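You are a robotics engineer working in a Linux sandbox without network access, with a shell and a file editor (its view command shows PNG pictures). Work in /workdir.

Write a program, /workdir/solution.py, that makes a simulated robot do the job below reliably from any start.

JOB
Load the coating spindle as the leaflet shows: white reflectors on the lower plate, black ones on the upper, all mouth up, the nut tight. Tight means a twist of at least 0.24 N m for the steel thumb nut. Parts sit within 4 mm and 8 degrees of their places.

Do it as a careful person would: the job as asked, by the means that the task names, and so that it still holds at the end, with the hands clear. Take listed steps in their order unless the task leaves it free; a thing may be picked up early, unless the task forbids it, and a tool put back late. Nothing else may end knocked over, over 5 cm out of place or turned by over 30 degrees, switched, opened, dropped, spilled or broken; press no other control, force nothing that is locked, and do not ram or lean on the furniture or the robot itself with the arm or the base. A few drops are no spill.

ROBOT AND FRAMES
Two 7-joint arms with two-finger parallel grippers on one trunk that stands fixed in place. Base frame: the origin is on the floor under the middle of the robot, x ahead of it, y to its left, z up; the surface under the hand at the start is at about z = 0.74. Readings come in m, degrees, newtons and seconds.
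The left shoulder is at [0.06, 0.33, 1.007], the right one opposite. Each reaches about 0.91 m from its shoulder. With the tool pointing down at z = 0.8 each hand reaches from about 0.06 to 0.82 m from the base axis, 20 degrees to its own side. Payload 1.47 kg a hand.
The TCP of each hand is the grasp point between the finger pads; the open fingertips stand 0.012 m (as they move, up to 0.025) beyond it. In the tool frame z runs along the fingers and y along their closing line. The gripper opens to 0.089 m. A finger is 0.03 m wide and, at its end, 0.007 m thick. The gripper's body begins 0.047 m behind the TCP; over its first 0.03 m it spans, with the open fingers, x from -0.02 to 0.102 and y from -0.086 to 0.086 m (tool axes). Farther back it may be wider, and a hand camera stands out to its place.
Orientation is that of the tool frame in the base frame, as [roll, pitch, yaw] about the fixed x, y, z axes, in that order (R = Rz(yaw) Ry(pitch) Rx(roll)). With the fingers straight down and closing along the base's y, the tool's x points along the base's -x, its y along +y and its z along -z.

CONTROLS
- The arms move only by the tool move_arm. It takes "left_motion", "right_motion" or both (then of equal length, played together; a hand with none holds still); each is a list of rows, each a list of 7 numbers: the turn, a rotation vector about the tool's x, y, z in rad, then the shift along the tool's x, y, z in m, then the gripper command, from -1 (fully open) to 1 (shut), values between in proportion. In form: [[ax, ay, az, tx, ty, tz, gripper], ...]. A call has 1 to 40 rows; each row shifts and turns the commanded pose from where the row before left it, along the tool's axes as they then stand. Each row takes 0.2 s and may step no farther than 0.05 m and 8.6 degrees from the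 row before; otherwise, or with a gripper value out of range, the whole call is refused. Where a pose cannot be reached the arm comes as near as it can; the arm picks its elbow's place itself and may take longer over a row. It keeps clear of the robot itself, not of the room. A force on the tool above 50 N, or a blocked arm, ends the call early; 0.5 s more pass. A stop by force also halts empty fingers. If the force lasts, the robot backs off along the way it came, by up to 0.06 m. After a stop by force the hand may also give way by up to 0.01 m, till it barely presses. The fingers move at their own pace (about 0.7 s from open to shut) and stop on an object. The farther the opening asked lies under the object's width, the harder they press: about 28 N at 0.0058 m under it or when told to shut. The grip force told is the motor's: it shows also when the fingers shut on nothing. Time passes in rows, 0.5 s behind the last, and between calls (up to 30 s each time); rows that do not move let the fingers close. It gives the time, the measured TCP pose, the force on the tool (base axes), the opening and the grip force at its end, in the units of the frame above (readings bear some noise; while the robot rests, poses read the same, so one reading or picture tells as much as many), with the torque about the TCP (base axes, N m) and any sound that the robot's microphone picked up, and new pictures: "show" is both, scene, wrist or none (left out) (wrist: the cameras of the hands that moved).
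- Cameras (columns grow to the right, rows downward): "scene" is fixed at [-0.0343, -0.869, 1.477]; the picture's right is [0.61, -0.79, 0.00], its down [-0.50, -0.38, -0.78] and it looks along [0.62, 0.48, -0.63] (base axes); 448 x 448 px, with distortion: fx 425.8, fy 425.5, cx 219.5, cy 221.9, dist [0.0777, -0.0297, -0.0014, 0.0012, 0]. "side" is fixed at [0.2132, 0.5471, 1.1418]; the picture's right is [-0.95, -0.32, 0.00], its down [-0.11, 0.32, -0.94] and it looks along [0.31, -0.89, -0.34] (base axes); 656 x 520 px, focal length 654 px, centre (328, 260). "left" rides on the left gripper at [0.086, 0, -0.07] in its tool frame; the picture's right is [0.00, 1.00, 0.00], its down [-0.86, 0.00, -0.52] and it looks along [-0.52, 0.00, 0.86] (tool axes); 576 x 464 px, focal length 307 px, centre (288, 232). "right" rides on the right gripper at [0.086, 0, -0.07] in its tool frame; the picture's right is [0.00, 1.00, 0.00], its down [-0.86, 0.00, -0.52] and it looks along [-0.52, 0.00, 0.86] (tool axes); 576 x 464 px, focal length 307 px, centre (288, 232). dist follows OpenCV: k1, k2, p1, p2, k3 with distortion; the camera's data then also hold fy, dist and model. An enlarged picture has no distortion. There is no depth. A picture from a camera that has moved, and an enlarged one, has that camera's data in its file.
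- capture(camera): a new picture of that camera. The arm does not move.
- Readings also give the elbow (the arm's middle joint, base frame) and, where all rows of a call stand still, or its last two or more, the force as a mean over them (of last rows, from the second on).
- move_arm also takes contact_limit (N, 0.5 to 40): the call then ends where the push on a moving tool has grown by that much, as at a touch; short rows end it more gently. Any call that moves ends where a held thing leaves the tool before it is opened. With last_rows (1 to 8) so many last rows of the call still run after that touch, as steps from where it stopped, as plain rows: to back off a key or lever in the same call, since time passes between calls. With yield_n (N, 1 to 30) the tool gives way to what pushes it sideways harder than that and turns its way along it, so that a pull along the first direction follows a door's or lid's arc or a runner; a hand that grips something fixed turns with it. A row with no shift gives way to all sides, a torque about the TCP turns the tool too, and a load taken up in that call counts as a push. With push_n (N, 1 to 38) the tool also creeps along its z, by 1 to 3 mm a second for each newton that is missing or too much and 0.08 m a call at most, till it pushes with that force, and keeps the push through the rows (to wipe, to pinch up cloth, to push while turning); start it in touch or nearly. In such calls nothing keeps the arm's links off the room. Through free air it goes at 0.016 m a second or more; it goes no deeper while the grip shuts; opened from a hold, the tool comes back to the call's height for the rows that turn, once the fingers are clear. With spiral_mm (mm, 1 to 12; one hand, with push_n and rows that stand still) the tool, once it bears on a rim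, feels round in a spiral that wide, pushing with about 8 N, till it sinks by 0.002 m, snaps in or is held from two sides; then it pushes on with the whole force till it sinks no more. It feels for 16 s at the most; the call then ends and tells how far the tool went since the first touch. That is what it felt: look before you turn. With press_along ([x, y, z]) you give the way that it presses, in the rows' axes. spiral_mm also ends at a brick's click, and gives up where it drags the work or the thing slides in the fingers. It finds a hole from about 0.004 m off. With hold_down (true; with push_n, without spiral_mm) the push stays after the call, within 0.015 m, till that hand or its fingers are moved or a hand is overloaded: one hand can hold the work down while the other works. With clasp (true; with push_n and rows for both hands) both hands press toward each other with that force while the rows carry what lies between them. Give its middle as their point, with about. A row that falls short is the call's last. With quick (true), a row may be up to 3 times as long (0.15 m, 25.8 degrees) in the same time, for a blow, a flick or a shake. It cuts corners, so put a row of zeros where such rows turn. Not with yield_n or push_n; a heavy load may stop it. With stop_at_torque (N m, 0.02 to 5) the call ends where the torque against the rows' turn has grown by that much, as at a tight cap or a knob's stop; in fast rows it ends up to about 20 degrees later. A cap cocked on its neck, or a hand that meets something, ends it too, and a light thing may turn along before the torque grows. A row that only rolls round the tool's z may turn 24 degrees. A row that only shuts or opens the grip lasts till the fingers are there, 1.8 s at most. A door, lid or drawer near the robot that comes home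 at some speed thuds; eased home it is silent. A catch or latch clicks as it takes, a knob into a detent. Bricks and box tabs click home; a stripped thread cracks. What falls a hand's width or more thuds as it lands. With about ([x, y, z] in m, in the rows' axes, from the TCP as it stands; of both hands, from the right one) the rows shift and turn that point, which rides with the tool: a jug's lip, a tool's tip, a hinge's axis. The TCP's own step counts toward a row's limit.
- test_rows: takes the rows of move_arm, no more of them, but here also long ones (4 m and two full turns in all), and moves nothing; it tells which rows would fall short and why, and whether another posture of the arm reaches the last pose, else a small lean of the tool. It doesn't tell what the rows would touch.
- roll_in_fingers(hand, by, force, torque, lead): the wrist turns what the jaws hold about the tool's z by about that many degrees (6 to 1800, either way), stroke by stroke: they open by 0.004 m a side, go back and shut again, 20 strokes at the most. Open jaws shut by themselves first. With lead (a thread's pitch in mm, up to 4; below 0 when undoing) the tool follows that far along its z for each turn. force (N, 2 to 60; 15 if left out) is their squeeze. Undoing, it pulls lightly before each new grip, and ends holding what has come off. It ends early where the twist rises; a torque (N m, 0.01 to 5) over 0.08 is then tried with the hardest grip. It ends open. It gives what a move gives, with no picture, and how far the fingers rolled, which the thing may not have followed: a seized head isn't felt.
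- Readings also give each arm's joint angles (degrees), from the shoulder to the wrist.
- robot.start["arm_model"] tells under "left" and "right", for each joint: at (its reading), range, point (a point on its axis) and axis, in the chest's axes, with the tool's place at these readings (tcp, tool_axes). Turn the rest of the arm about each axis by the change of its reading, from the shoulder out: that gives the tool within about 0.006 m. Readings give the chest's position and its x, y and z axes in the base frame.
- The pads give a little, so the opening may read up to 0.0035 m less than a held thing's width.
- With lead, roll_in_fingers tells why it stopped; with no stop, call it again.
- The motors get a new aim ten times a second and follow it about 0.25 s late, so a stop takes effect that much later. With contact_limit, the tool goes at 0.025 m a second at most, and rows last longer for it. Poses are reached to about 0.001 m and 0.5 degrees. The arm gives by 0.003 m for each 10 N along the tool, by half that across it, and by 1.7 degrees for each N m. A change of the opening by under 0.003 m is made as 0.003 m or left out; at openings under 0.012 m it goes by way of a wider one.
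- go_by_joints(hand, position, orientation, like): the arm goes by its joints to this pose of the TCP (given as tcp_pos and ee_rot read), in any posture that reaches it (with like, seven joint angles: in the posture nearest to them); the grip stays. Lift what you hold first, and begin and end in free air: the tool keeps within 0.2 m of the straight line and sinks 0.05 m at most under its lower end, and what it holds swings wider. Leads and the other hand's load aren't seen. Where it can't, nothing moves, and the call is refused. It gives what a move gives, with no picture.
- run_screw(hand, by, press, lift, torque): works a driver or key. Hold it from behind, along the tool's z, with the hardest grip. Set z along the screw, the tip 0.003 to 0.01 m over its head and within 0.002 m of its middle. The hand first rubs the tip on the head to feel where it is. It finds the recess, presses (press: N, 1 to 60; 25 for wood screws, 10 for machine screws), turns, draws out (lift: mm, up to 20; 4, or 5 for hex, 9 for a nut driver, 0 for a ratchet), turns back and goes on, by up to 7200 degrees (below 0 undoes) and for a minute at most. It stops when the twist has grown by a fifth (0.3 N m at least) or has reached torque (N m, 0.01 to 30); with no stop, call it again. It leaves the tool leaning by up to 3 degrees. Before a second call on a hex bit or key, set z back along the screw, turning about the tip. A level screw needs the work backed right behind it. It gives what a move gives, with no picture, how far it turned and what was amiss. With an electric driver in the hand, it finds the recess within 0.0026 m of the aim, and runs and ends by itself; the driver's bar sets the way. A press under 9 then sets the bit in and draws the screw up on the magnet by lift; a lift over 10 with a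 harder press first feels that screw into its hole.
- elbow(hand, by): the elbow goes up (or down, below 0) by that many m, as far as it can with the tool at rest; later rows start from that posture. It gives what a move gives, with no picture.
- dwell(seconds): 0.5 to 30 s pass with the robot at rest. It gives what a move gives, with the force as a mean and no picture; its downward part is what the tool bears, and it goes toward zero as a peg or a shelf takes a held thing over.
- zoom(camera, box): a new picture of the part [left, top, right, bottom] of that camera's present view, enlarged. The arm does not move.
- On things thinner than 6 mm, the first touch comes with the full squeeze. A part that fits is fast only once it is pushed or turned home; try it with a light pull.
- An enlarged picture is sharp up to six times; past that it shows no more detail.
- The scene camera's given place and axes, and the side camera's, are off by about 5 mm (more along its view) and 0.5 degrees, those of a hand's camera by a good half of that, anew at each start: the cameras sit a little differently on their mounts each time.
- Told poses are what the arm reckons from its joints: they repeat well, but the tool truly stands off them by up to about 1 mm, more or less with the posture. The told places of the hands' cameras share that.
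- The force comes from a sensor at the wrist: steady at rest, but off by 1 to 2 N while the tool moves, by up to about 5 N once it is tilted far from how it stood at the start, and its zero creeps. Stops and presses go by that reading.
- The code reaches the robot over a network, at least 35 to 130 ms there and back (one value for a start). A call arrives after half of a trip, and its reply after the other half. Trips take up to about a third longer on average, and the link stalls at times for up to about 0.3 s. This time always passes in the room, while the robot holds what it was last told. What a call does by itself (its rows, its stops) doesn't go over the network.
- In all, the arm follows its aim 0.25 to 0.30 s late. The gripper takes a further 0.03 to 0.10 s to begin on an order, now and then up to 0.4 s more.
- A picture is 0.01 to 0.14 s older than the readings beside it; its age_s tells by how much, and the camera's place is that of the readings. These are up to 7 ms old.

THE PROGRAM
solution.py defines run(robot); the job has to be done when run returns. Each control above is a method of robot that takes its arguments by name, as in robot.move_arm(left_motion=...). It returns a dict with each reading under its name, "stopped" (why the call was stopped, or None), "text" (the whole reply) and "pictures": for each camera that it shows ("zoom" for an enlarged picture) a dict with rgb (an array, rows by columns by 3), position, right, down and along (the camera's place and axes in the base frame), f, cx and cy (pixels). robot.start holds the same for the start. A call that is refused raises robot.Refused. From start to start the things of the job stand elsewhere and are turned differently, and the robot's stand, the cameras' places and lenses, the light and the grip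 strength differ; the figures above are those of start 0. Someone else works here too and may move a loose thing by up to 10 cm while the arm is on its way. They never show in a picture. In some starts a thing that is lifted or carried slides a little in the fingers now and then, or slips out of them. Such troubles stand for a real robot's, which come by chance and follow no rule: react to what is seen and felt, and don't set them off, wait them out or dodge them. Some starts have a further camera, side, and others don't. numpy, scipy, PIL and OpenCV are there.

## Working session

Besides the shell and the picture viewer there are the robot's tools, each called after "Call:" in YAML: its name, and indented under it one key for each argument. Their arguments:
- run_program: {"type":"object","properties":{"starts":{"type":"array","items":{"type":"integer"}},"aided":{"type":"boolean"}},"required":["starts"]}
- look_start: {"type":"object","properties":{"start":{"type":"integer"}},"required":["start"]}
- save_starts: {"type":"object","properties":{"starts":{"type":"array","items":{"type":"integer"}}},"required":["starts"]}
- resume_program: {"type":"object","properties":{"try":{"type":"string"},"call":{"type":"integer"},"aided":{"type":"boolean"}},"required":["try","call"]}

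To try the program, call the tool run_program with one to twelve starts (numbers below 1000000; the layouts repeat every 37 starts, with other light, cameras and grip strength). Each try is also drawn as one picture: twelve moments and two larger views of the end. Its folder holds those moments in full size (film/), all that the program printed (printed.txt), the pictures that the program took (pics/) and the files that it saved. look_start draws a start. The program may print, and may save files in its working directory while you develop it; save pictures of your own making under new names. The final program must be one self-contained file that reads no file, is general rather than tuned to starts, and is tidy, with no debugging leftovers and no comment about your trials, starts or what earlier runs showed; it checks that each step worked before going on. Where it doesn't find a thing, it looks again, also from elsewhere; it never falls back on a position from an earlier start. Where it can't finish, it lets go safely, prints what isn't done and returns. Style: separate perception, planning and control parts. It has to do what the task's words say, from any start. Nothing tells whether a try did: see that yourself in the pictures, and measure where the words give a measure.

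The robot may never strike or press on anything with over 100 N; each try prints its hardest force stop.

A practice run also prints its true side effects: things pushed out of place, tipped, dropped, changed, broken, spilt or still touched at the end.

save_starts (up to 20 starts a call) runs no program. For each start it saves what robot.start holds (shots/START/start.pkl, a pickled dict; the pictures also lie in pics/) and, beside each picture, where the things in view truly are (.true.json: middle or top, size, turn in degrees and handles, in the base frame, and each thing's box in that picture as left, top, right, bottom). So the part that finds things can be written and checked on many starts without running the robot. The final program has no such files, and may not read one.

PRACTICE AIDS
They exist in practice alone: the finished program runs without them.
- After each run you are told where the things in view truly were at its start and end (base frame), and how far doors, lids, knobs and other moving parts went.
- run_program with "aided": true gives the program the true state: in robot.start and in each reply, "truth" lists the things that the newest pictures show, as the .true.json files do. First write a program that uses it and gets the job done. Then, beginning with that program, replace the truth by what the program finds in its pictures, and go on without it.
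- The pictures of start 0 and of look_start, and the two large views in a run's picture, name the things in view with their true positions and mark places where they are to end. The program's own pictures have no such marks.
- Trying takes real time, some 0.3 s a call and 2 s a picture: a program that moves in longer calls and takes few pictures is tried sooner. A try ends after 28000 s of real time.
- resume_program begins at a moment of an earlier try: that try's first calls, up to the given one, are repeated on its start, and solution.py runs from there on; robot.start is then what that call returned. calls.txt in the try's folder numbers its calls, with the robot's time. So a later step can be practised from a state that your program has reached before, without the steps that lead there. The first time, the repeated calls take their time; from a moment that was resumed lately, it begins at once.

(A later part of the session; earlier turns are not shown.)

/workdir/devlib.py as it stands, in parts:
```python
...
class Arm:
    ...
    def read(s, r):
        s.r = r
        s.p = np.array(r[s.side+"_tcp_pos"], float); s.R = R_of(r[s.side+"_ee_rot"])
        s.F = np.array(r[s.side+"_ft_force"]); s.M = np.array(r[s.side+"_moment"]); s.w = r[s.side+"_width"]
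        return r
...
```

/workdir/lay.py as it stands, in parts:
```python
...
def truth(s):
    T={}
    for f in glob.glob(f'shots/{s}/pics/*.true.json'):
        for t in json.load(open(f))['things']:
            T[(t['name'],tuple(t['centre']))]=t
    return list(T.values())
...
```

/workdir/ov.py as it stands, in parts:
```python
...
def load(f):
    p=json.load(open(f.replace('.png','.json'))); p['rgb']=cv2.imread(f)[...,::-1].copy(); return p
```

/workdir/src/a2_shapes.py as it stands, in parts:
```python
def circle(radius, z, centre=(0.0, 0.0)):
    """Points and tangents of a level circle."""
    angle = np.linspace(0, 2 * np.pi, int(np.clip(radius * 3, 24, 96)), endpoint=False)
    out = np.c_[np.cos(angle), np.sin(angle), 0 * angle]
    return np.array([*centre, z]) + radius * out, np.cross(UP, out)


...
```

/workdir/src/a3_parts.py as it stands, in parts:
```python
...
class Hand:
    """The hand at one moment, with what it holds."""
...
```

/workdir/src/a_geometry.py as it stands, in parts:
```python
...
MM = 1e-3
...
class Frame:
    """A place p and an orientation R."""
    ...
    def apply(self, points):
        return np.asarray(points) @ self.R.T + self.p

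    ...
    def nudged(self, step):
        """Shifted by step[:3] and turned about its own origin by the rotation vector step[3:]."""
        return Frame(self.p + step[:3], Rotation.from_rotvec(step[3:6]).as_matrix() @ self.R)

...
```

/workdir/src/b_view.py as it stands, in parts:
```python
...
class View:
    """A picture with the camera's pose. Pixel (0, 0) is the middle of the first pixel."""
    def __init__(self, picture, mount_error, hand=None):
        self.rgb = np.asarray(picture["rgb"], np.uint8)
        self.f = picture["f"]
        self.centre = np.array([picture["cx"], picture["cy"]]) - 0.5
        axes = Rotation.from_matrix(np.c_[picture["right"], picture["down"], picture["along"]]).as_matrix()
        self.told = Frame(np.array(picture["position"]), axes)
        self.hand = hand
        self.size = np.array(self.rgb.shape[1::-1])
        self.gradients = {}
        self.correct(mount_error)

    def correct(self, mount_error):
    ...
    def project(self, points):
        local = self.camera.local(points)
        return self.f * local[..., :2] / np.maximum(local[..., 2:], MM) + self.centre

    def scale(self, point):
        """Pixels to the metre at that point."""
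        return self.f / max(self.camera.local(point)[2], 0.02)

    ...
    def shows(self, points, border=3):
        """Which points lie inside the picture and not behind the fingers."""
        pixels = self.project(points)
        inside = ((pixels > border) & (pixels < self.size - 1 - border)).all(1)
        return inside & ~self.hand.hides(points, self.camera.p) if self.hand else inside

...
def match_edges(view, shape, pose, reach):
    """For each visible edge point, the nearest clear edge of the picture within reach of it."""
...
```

View /workdir/m.png

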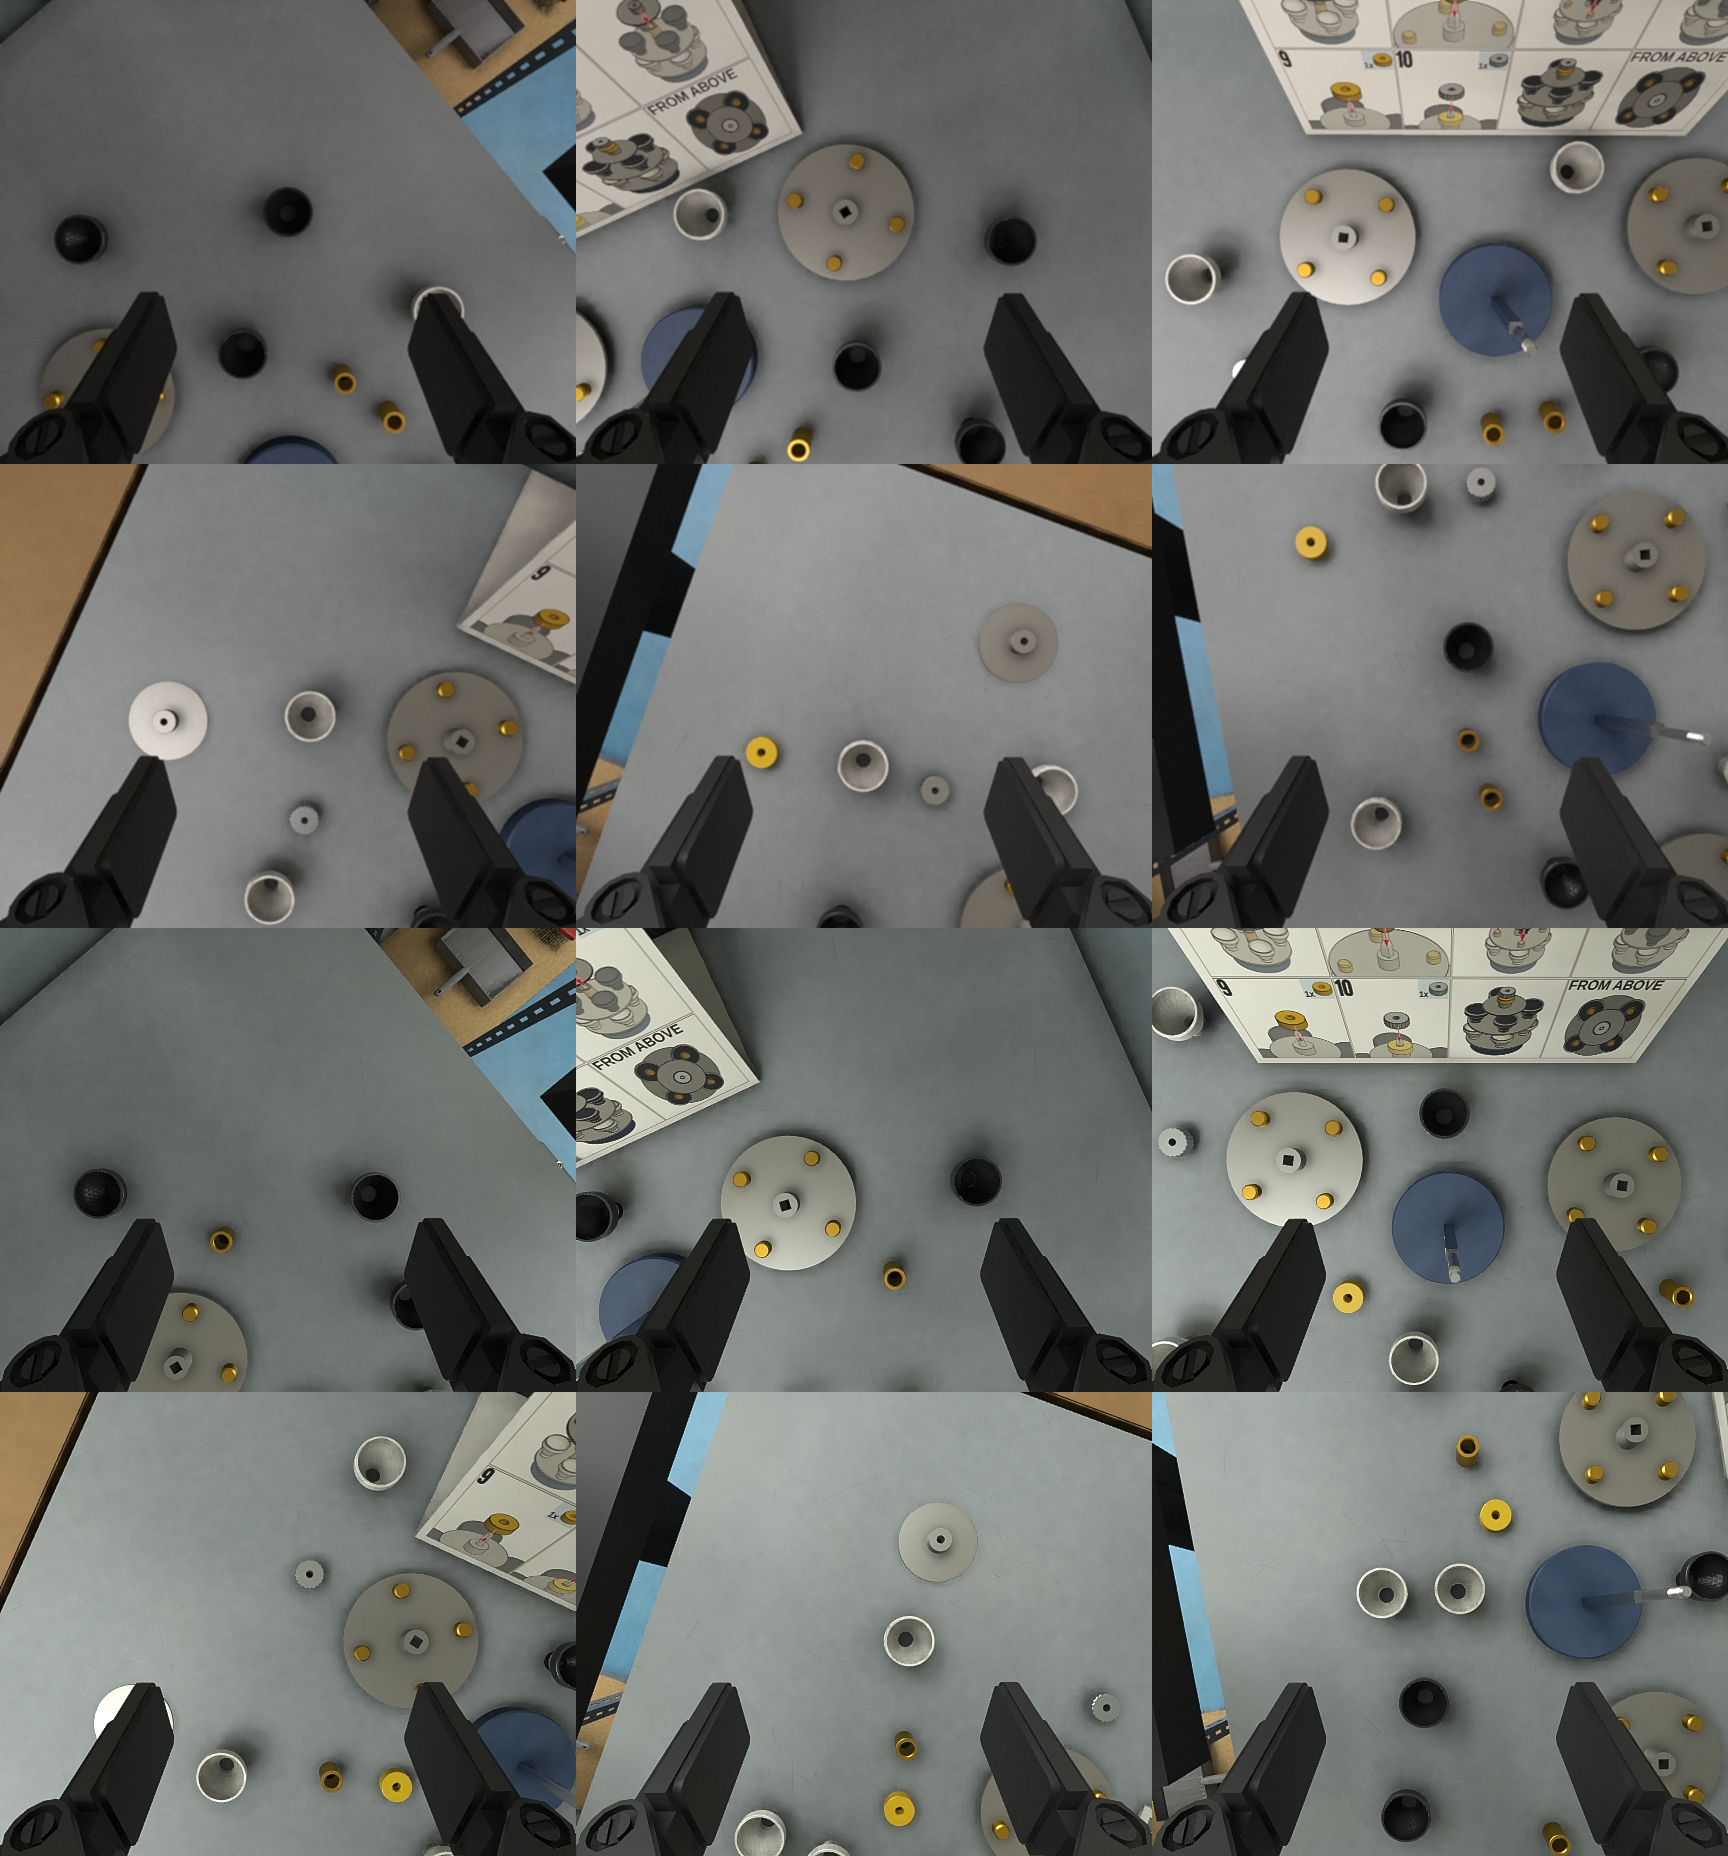

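```bash
cd /workdir && cat > src/b2_spot.py <<'E'


@dataclass
class Fit:
    """A shape's pose as measured, and the share of its visible edge points that the picture bears out."""
    pose: Frame
    support: float
    seen: int


ON_TABLE = np.array([8 * MM, 8 * MM, 0.01 * MM, 1e-4, 1e-4, 0.2])


def fit_shape(views, shape, guess, doubt=ON_TABLE, reach=3 * MM, axes=np.eye(3)):
    """Moves the shape from the guess onto the pictures' edges.

    doubt is how far off the guess may be: three shifts along the axes and three turns about them.
    """
    def moved(x):
        return guess.nudged(np.r_[axes @ (x * doubt)[:3], axes @ (x * doubt)[3:]])

    x = np.zeros(6)
    for width in np.geomspace(reach, 0.5 * MM, 5):
        matches = [match_edges(view, shape, moved(x), width) for view in views]
        weights = np.concatenate([match.weights for match in matches])
        for _ in range(3):
            misses = [np.concatenate([match.misses(moved(x + step)) for match in matches])
                      for step in np.vstack([np.zeros(6), 1e-3 * np.eye(6)])]
            slopes = (np.array(misses[1:]) - misses[0]).T / 1e-3
            trust = weights / (1 + (misses[0] / (0.35 * width / MM)) ** 2) ** 2
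            x = x - np.linalg.solve(slopes.T * trust @ slopes + np.eye(6), slopes.T * trust @ misses[0] + x)
    close = sum((np.abs(m.misses(moved(x))) < max(0.3, 0.8 / m.view.scale(guess.p) / MM)).sum() for m in matches)
    seen = sum(match.sought for match in matches)
    return Fit(moved(x), close / max(seen, 1), seen)


def flatten(view, z, cell):
    """The picture laid flat on the level plane at height z: its grid, its colours and where it shows."""
    eye = view.camera.p
    span = min(1.2 * (eye[2] - z) + 0.05, 0.4)
    steps = np.arange(-span, span, cell)
    grid = np.stack(np.meshgrid(eye[0] + steps, eye[1] + steps, [z]), -1)[:, :, 0]
    blur = max(0.45 * cell * view.f / (eye[2] - z), 0.5)
    colours = cv2.remap(cv2.GaussianBlur(view.rgb.astype(np.float32), (0, 0), blur),
                        view.project(grid).astype(np.float32), None, cv2.INTER_LINEAR, borderMode=cv2.BORDER_REPLICATE)
    coarse = grid[::4, ::4]
    shown = view.shows(coarse.reshape(-1, 3)).reshape(coarse.shape[:2]).astype(np.uint8)
    return grid, colours, cv2.resize(shown, grid.shape[1::-1], interpolation=cv2.INTER_NEAREST) > 0


def find_circles(view, radius, z):
    """Middles of level circles of that radius and height, each with the share of its rim that shows."""
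    cell = max(0.8 * MM, radius / 32)
    grid, colours, shown = flatten(view, z, cell)
    if shown.sum() < 100:
        return []
    smooth = cv2.GaussianBlur(np.sqrt(colours), (0, 0), 0.8)
    dx, dy = cv2.Sobel(smooth, -1, 1, 0), cv2.Sobel(smooth, -1, 0, 1)
    xx, yy, xy = (dx * dx).sum(2), (dy * dy).sum(2), (dx * dy).sum(2)
    weight = shown / (xx + yy + 6 * np.median((xx + yy)[shown]) + 0.02)
    u, v = np.meshgrid(*[np.arange(-int(radius / cell) - 2, int(radius / cell) + 3)] * 2)
    rim = np.exp(-(np.hypot(u, v) - radius / cell) ** 2)
    rim, angle = rim / rim.sum(), 2 * np.arctan2(v, u)

    def gather(image, kernel):
        return cv2.filter2D(image.astype(np.float32), -1, kernel, borderType=cv2.BORDER_CONSTANT)

    score = gather((xx - yy) * weight, rim * np.cos(angle)) + gather(2 * xy * weight, rim * np.sin(angle))
    score /= np.maximum(gather(shown, rim), 0.75)
    peaks = (score > 0.4) & (score == cv2.dilate(score, np.ones((11, 11))))
    return list(zip(grid[peaks], score[peaks]))


def tint(view, points):
    """The colour at the points against the table's: (brightness, yellowness), as logarithms."""
    pixels = view.project(points[view.shows(points)]).round().astype(int)
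    if len(pixels) < len(points) / 4:
        return np.full(2, np.nan)
    colour = np.log((np.median(view.rgb[pixels[:, 1], pixels[:, 0]], axis=0) + 6) / (view.table_colour + 6))
    return np.array([colour.mean(), colour[0] - colour[2]])
E
python3 - <<'E'
import re
s=open('/workdir/src/b_view.py').read()
s=s.replace("""        self.gradients = {}
""","""        self.gradients = {}
        self.table_colour = np.median(self.rgb[::4, ::4].reshape(-1, 3), axis=0)
""")
open('/workdir/src/b_view.py','w').write(s)
E
cat > t_spot.py <<'E'
import pickle,sys,time,lay
for f in "a_geometry a2_shapes a3_parts b_view b2_spot".split(): exec(open(f'src/{f}.py').read())
NAME={'spindle':'coating spindle','tier plate':'tier plate','brass spacer':'brass spacer','white reflector':'white raw reflector','black reflector':'black raw reflector','shield disc':'shield disc','lot ring':'lot ring','thumb nut':'steel thumb nut'}
PATCH={'spindle':(40,18),'tier plate':(30,13.5),'brass spacer':(10.2,22),'white reflector':(24.8,33),'black reflector':(18,26),'shield disc':(30,2),'lot ring':(11,10),'thumb nut':(10,14)}
out=[]
for s in (0,1,3,4,12,22):
    S=pickle.load(open(f'runs/010_start{s}/S.pkl','rb')); T=lay.truth(s)
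    for i,x in enumerate(S):
        v=View(x['pic'],np.zeros(6),Hand(Frame(x['p'],x['R']),x['w']))
        t0=time.time()
        for k in KINDS:
            tr=np.array([t['centre'][:2] for t in T if t['name']==NAME[k.name]]).reshape(-1,2)
            hit=set()
            for c,sc in find_circles(v,k.outline[0]*MM,0.74+k.outline[1]*MM):
                pose=Frame(np.r_[c[:2],0.74])
                d=np.linalg.norm(tr-c[:2],axis=1) if len(tr) else np.array([9.]); hit.add(d.argmin() if d.min()<0.008 else -1)
                near=min(T,key=lambda t:np.linalg.norm(np.array(t['centre'][:2])-c[:2]))
                F=fit_shape([v],k.shape,pose)
                out.append((k.name,d.min()<0.008,sc,F.support,F.seen,*tint(v,pose.apply(circle(*PATCH[k.name])[0]*MM)),s,i,near['name'],np.linalg.norm(np.array(near['centre'][:2])-c[:2]),c[:2]))
            for j,t in enumerate(tr):
                vis=v.shows(np.r_[t,0.74]+circle(*k.outline)[0]*MM).mean()
                if j not in hit and vis>0.7: print('MISS',s,i,k.name,t,vis)
    print(s,len(T),time.time()-t0)
pickle.dump(out,open('/tmp/out.pkl','wb'))
np.set_printoptions(precision=2,suppress=True,linewidth=150)
for k in KINDS:
    a=np.array([o[2:7] for o in out if o[0]==k.name and o[1]])
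    print(k.name,len(a),'min',np.nanmin(a,0),'med',np.nanmedian(a,0),'max',np.nanmax(a,0))
    b=[o for o in out if o[0]==k.name and not o[1]]
    print('   false',len(b))
    b=[o for o in b if not(o[9].endswith('reflector') and k.name.endswith('reflector') and o[10]<0.008)]
    for o in sorted(b,key=lambda o:-o[2]*o[3])[:6]: print('     ',np.array(o[2:7]),o[7:10],round(o[10],3),o[11])
E
python3 t_spot.py
```

```text
0 16 2.099642276763916
1 16 2.184258222579956
3 15 2.271596670150757
4 15 2.168604850769043
12 16 2.2042505741119385
MISS 22 5 thumb nut [ 0.756 -0.342] 1.0
22 16 2.1654715538024902
spindle 8 min [  0.73   0.43 185.    -0.51  -0.43] med [  0.8    0.62 215.    -0.45  -0.39] max [  0.84   0.78 223.    -0.31  -0.33]
   false 83
      [  0.81   0.73 223.    -0.46  -0.4 ] (3, 5, 'brass spacer') 0.105 [ 0.66 -0.34]
      [  0.8    0.56 197.    -0.49  -0.36] (4, 2, 'white raw reflector') 0.121 [ 0.61 -0.39]
      [  0.8    0.56 215.    -0.34  -0.33] (3, 2, 'brass spacer') 0.106 [ 0.66 -0.34]
      [  0.8    0.46 194.    -0.45  -0.41] (4, 5, 'brass spacer') 0.121 [ 0.61 -0.39]
      [  0.51   0.3  179.     0.39   0.05] (12, 2, 'tier plate') 0.224 [ 0.94 -0.21]
      [  0.58   0.25 182.     0.07   0.06] (12, 2, 'tier plate') 0.028 [ 0.8  -0.06]
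tier plate 29 min [  0.54   0.37 172.    -0.27   0.04] med [  0.81   0.52 323.    -0.02   0.1 ] max [  0.93   0.81 363.     0.46   0.13]
   false 23
      [  0.72   0.24 296.    -0.53  -0.45] (0, 5, 'coating spindle') 0.01 [ 0.66 -0.4 ]
      [ 0.44  0.38 80.     nan   nan] (3, 4, 'tier plate') 0.014 [ 0.67 -0.12]
      [ 0.43  0.38 79.     nan   nan] (1, 0, 'tier plate') 0.013 [ 0.69 -0.52]
      [  0.64   0.24 355.    -0.49  -0.44] (1, 5, 'coating spindle') 0.01 [ 0.65 -0.35]
      [  0.67   0.22 234.    -0.01   0.13] (3, 5, 'tier plate') 0.016 [ 0.68 -0.15]
      [  0.59   0.25 355.    -0.44  -0.43] (22, 5, 'coating spindle') 0.013 [ 0.65 -0.35]
brass spacer 29 min [ 0.58  0.33 58.   -0.91  0.65] med [  0.93   0.85 104.    -0.33   1.07] max [  0.99   0.93 105.     0.47   1.24]
   false 848
      [ 0.89  0.47 96.    0.08  0.06] (4, 3, 'shield disc') 0.002 [ 0.69 -0.05]
      [ 0.79  0.53 99.   -0.1   0.2 ] (4, 1, 'tier plate') 0.057 [ 0.74 -0.6 ]
      [  0.82   0.49 103.    -0.04   0.18] (1, 1, 'tier plate') 0.057 [ 0.74 -0.57]
      [  0.76   0.5  105.    -0.48   0.3 ] (0, 2, 'tier plate') 0.054 [ 0.77 -0.56]
      [  0.79   0.48 103.    -0.21   0.24] (0, 1, 'tier plate') 0.055 [ 0.78 -0.64]
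      [  0.84   0.45 103.     0.44   0.06] (12, 4, 'shield disc') 0.002 [0.4  0.01]
white reflector 53 min [ 0.51  0.31 88.   -0.33 -0.01] med [  0.92   0.68 204.     0.31   0.07] max [  0.97   0.96 211.     0.75   0.11]
   false 196
      [  0.65   0.4  174.    -0.4    0.12] (22, 4, 'white raw reflector') 0.008 [ 0.38 -0.13]
      [  0.43   0.61 110.    -0.07   0.15] (0, 1, 'white raw reflector') 0.224 [ 1.02 -0.51]
      [  0.63   0.33 165.    -0.48  -0.01] (1, 5, 'black raw reflector') 0.009 [ 0.44 -0.53]
      [  0.58   0.36 157.    -0.34  -0.04] (1, 3, 'white raw reflector') 0.18 [ 0.96 -0.22]
      [  0.51   0.39 130.    -0.66  -0.04] (1, 3, 'black raw reflector') 0.012 [ 0.78 -0.32]
      [  0.56   0.36 211.     0.02   0.14] (1, 1, 'tier plate') 0.175 [ 0.88 -0.49]
black reflector 49 min [ 0.42  0.31 57.   -2.12 -0.1 ] med [  0.89   0.54 202.    -1.62  -0.02] max [  0.98   0.81 211.    -0.87   0.09]
   false 200
      [  0.65   0.4  174.    -0.39   0.07] (22, 4, 'white raw reflector') 0.008 [ 0.38 -0.13]
      [  0.43   0.61 110.    -0.06   0.19] (0, 1, 'white raw reflector') 0.224 [ 1.02 -0.51]
      [  0.63   0.33 165.    -1.05  -0.07] (1, 5, 'black raw reflector') 0.009 [ 0.44 -0.53]
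      [  0.58   0.36 157.    -0.33   0.04] (1, 3, 'white raw reflector') 0.18 [ 0.96 -0.22]
      [  0.51   0.39 130.    -1.1   -0.04] (1, 3, 'black raw reflector') 0.012 [ 0.78 -0.32]
      [  0.56   0.36 211.     0.01   0.15] (1, 1, 'tier plate') 0.175 [ 0.88 -0.49]
shield disc 11 min [  0.65   0.63 102.    -0.23   0.03] med [  0.82   0.78 158.     0.07   0.06] max [  0.98   0.92 158.     0.56   0.11]
   false 148
      [ 0.67  0.51 95.   -0.39  0.07] (22, 4, 'white raw reflector') 0.02 [ 0.37 -0.15]
      [ 0.59  0.4  85.   -0.38  0.07] (3, 4, 'white raw reflector') 0.021 [ 0.38 -0.16]
      [  0.53   0.43 129.    -0.25   0.05] (0, 5, 'white raw reflector') 0.025 [ 0.41 -0.48]
      [  0.64   0.34 158.    -0.15   0.16] (0, 1, 'white raw reflector') 0.097 [ 0.88 -0.52]
      [  0.49   0.43 158.    -0.29   0.02] (1, 1, 'black raw reflector') 0.021 [ 0.65 -0.73]
      [  0.57   0.34 117.    -0.61   0.06] (1, 1, 'black raw reflector') 0.021 [ 0.8  -0.32]
lot ring 13 min [ 0.45  0.29 61.   -0.48  0.96] med [  0.97   0.78 124.    -0.03   1.49] max [  0.99   0.88 125.     0.26   1.82]
   false 713
      [  0.78   0.43 123.    -0.73   0.54] (12, 0, 'brass spacer') 0.003 [ 0.53 -0.55]
      [  0.75   0.44 123.    -0.04   0.04] (12, 3, 'tier plate') 0.009 [ 0.81 -0.04]
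      [  0.82   0.4  124.    -0.8    0.74] (1, 4, 'brass spacer') 0.004 [ 0.56 -0.16]
      [  0.68   0.48 125.    -1.36  -0.03] (1, 0, 'black raw reflector') 0.026 [ 0.67 -0.73]
      [  0.71   0.46 116.     0.63  -0.03] (12, 2, 'steel thumb nut') 0.001 [ 0.57 -0.29]
      [  0.71   0.45 113.    -0.42   0.14] (22, 4, 'white raw reflector') 0.009 [ 0.36 -0.13]
thumb nut 16 min [ 0.47  0.24 81.   -0.37 -0.03] med [ 0.88  0.76 92.    0.07  0.05] max [ 0.95  0.96 93.    0.62  0.09]
   false 770
      [ 0.94  0.58 86.    0.26  0.96] (1, 2, 'lot ring') 0.0 [ 0.58 -0.23]
      [ 0.98  0.54 87.   -0.07  1.3 ] (4, 4, 'lot ring') 0.0 [ 0.47 -0.01]
      [ 0.97  0.53 92.   -0.27  1.72] (22, 4, 'lot ring') 0.002 [ 0.47 -0.18]
      [ 0.97  0.53 92.    0.    1.49] (1, 5, 'lot ring') 0.005 [ 0.58 -0.23]
      [ 0.92  0.56 75.   -0.33  1.73] (1, 4, 'lot ring') 0.002 [ 0.58 -0.23]
      [ 0.98  0.52 92.   -0.11  1.5 ] (0, 4, 'lot ring') 0.005 [ 0.39 -0.14]
```

```bash
cd /workdir && cat > /tmp/w.py <<'E'
import pickle
for f in "a_geometry a2_shapes a3_parts b_view b2_spot".split(): exec(open(f'src/{f}.py').read())
out=pickle.load(open('/tmp/out.pkl','rb'))
sel=[o for o in out if o[1] and o[0]!='spindle' and (o[2]<0.72 or (o[3]<0.45 and o[0]!='tier plate'))]+[('nut',1,0,0,0,0,0,22,5,'',0,np.array([.756,-.342]))]
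sel+=[o for o in out if o[1] and o[0]=='thumb nut']
tiles=[]
for o in sel:
    x=pickle.load(open(f'runs/010_start{o[7]}/S.pkl','rb'))[o[8]]
    v=View(x['pic'],np.zeros(6)); u=v.project(np.r_[o[11],0.755])
    t=cv2.resize(cv2.getRectSubPix(v.rgb,(80,80),tuple(map(float,u))),(200,200),interpolation=cv2.INTER_CUBIC)
    cv2.putText(t,f'{o[0][:6]} {o[2]:.2f} {o[3]:.2f} {o[7]}/{o[8]}',(2,12),0,0.42,(255,255,0)); tiles.append(t)
tiles+=[tiles[0]*0]*(-len(tiles)%8)
cv2.imwrite('m.png',np.vstack([np.hstack(tiles[i:i+8]) for i in range(0,len(tiles),8)])[...,::-1])
E
python3 /tmp/w.py
```

```text
(no output)
```

View /workdir/m.png

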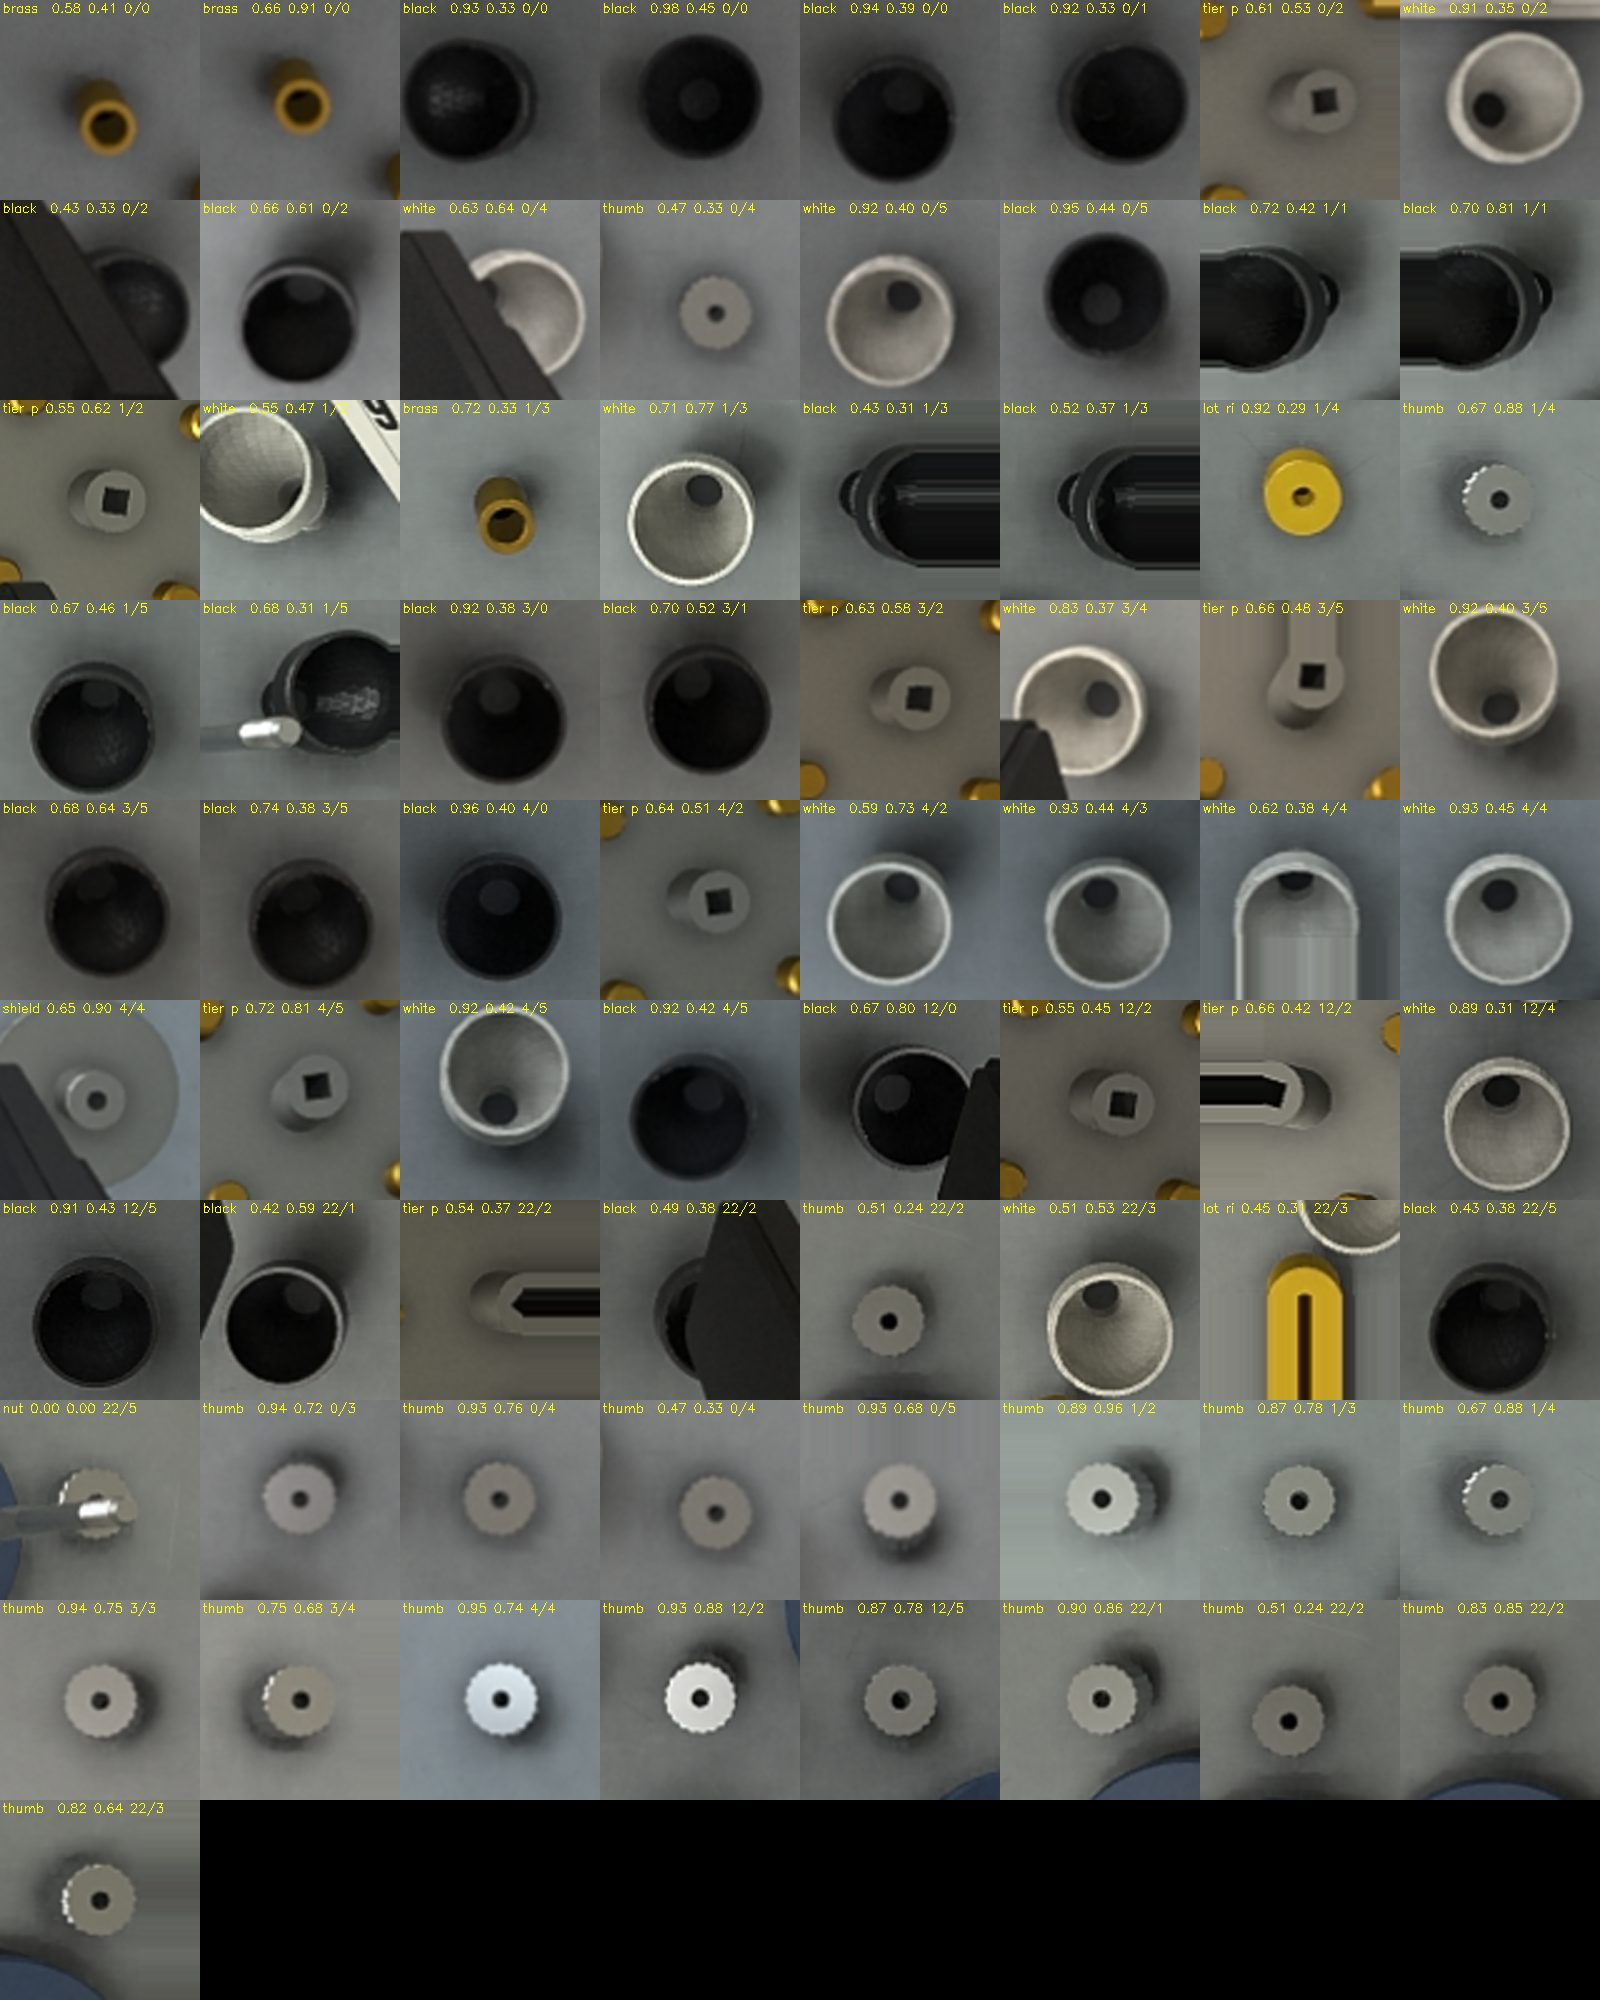

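```bash
cd /workdir && cat > /tmp/l.py <<'E'
import pickle,lay
for f in "a_geometry a2_shapes a3_parts b_view b2_spot".split(): exec(open(f'src/{f}.py').read())
for s in range(37):
    T=lay.truth(s); L=[t for t in T if t['name']=='leaflet']; P=[t for t in T if t['name']=='coating spindle']
    print(s,[(l['centre'],l['size'],l['yaw'],l['tilt'],l['foot_top_z']) for l in L],[p['centre'] for p in P]) if L else 0
E
PYTHONPATH=. python3 /tmp/l.py | head -12; tail -n 30 runs/010_start0/printed.txt | cut -c1-200; ls runs/010_start0 runs/010_start0/film; cat runs/010_start0/*.json 2>/dev/null | head -c 1500
```

```text
   joints [-55.6, 17.9, 43.3, 97.9, -38.4, 86.2, 126.5] [-18.  14.   0.  99. -28.  81. 120.] [-17.4, 13.9, -1.1, 98.7, -27.9, 80.7, 119.5] 2.5 [-0.4  0.1  0.1] []
 10.3 [ 0.495  -0.5897  0.9865] [179.9, -30.1, -130.1] F [-0.2 -0.1 -0.1] M [ 0.03 -0.06  0.02] w 0.0887 0.1 [-17.4, 13.9, -1.1, 98.7, -27.9, 80.7, 119.5] None
   joints [-37.2, 22.0, 15.5, 97.5, -11.0, 31.3, 8.3] [-24.  21.   0.  98.  -1.  31.   2.] [-22.9, 21.2, -0.7, 97.9, -0.9, 30.9, 2.0] 1.1 [-0.2  0.4 -0.2] []
 14.9 [ 0.684  -0.6029  0.9862] [179.9, -30.0, -24.7] F [ 0.3 -0.5  0.2] M [ 0.08  0.04 -0.01] w 0.0887 0.0 [-22.9, 21.2, -0.7, 97.9, -0.9, 30.9, 2.0] None
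   joints [-8.3, 14.0, 8.8, 108.2, -4.7, 28.1, 3.7] [ -0.  14.   0. 109.   0.  28.  -0.] [-0.4, 13.7, 0.4, 108.5, 0.0, 27.7, -0.1] 1.0 [ 0.3 -0.6  0. ] []
 18.0 [ 0.7008 -0.3306  0.9864] [-180.0, -30.0, 0.0] F [ 0.2 -0.2  0.2] M [ 0.03  0.03 -0.02] w 0.0887 0.0 [-0.4, 13.7, 0.4, 108.5, 0.0, 27.7, -0.1] None
   joints [14.8, 18.2, 10.5, 102.5, -5.9, 29.8, 3.4] [ 24.  18.   0. 103.   1.  29.  -1.] [24.6, 17.9, -0.3, 102.6, 0.8, 29.7, -1.3] 1.0 [0.2 0.1 0.3] []
 21.1 [ 0.6644 -0.0566  0.9867] [-180.0, -29.9, 25.0] F [ 0.1 -0.3  0.3] M [0.01 0.04 0.  ] w 0.0887 0.0 [24.6, 17.9, -0.3, 102.6, 0.8, 29.7, -1.3] None
   joints [4.1, 3.5, 14.4, 113.8, 32.0, 67.2, -105.4] [  18.    4.    0.  113.   33.   68. -106.] [4.1, 3.7, 14.4, 113.4, 31.8, 67.4, -105.3] 1.1 [-0.1 -0.2 -0.9] []
 25.0 [ 0.4834 -0.0773  0.9855] [180.0, -30.1, 110.1] F [-0.1  0.1  0.2] M [-0.01 -0.02  0.01] w 0.0887 0.1 [4.1, 3.7, 14.4, 113.4, 31.8, 67.4, -105.3] None
   joints [-13.9, -4.9, -5.5, 122.1, 30.9, 71.1, -111.5] [ -20.   -5.    0.  122.   31.   71. -112.] [-13.9, -4.9, -5.5, 122.2, 30.8, 70.9, -111.6] 0.9 [-0.8  0.1  0.3] []
 28.0 [ 0.4923 -0.3688  0.9867] [-179.8, -29.9, 79.7] F [-0.1  0.   0.3] M [0.   0.01 0.  ] w 0.0887 0.0 [-13.9, -4.9, -5.5, 122.2, 30.8, 70.9, -111.6] None
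runs/010_start0:
S.pkl
calls.txt
film
film.png
pics
printed.txt
solution.py

runs/010_start0/film:
00_0s.png
01_0s.png
02_8s.png
03_8s.png
04_14s.png
05_14s.png
06_20s.png
07_20s.png
08_25s.png
09_25s.png
10_28s.png
11_28s.pngTraceback (most recent call last):
  File "/tmp/l.py", line 1, in <module>
    import pickle,lay
  File "/workdir/lay.py", line 1, in <module>
    import json,glob,numpy as np,cv2
ModuleNotFoundError: No module named 'cv2'
```

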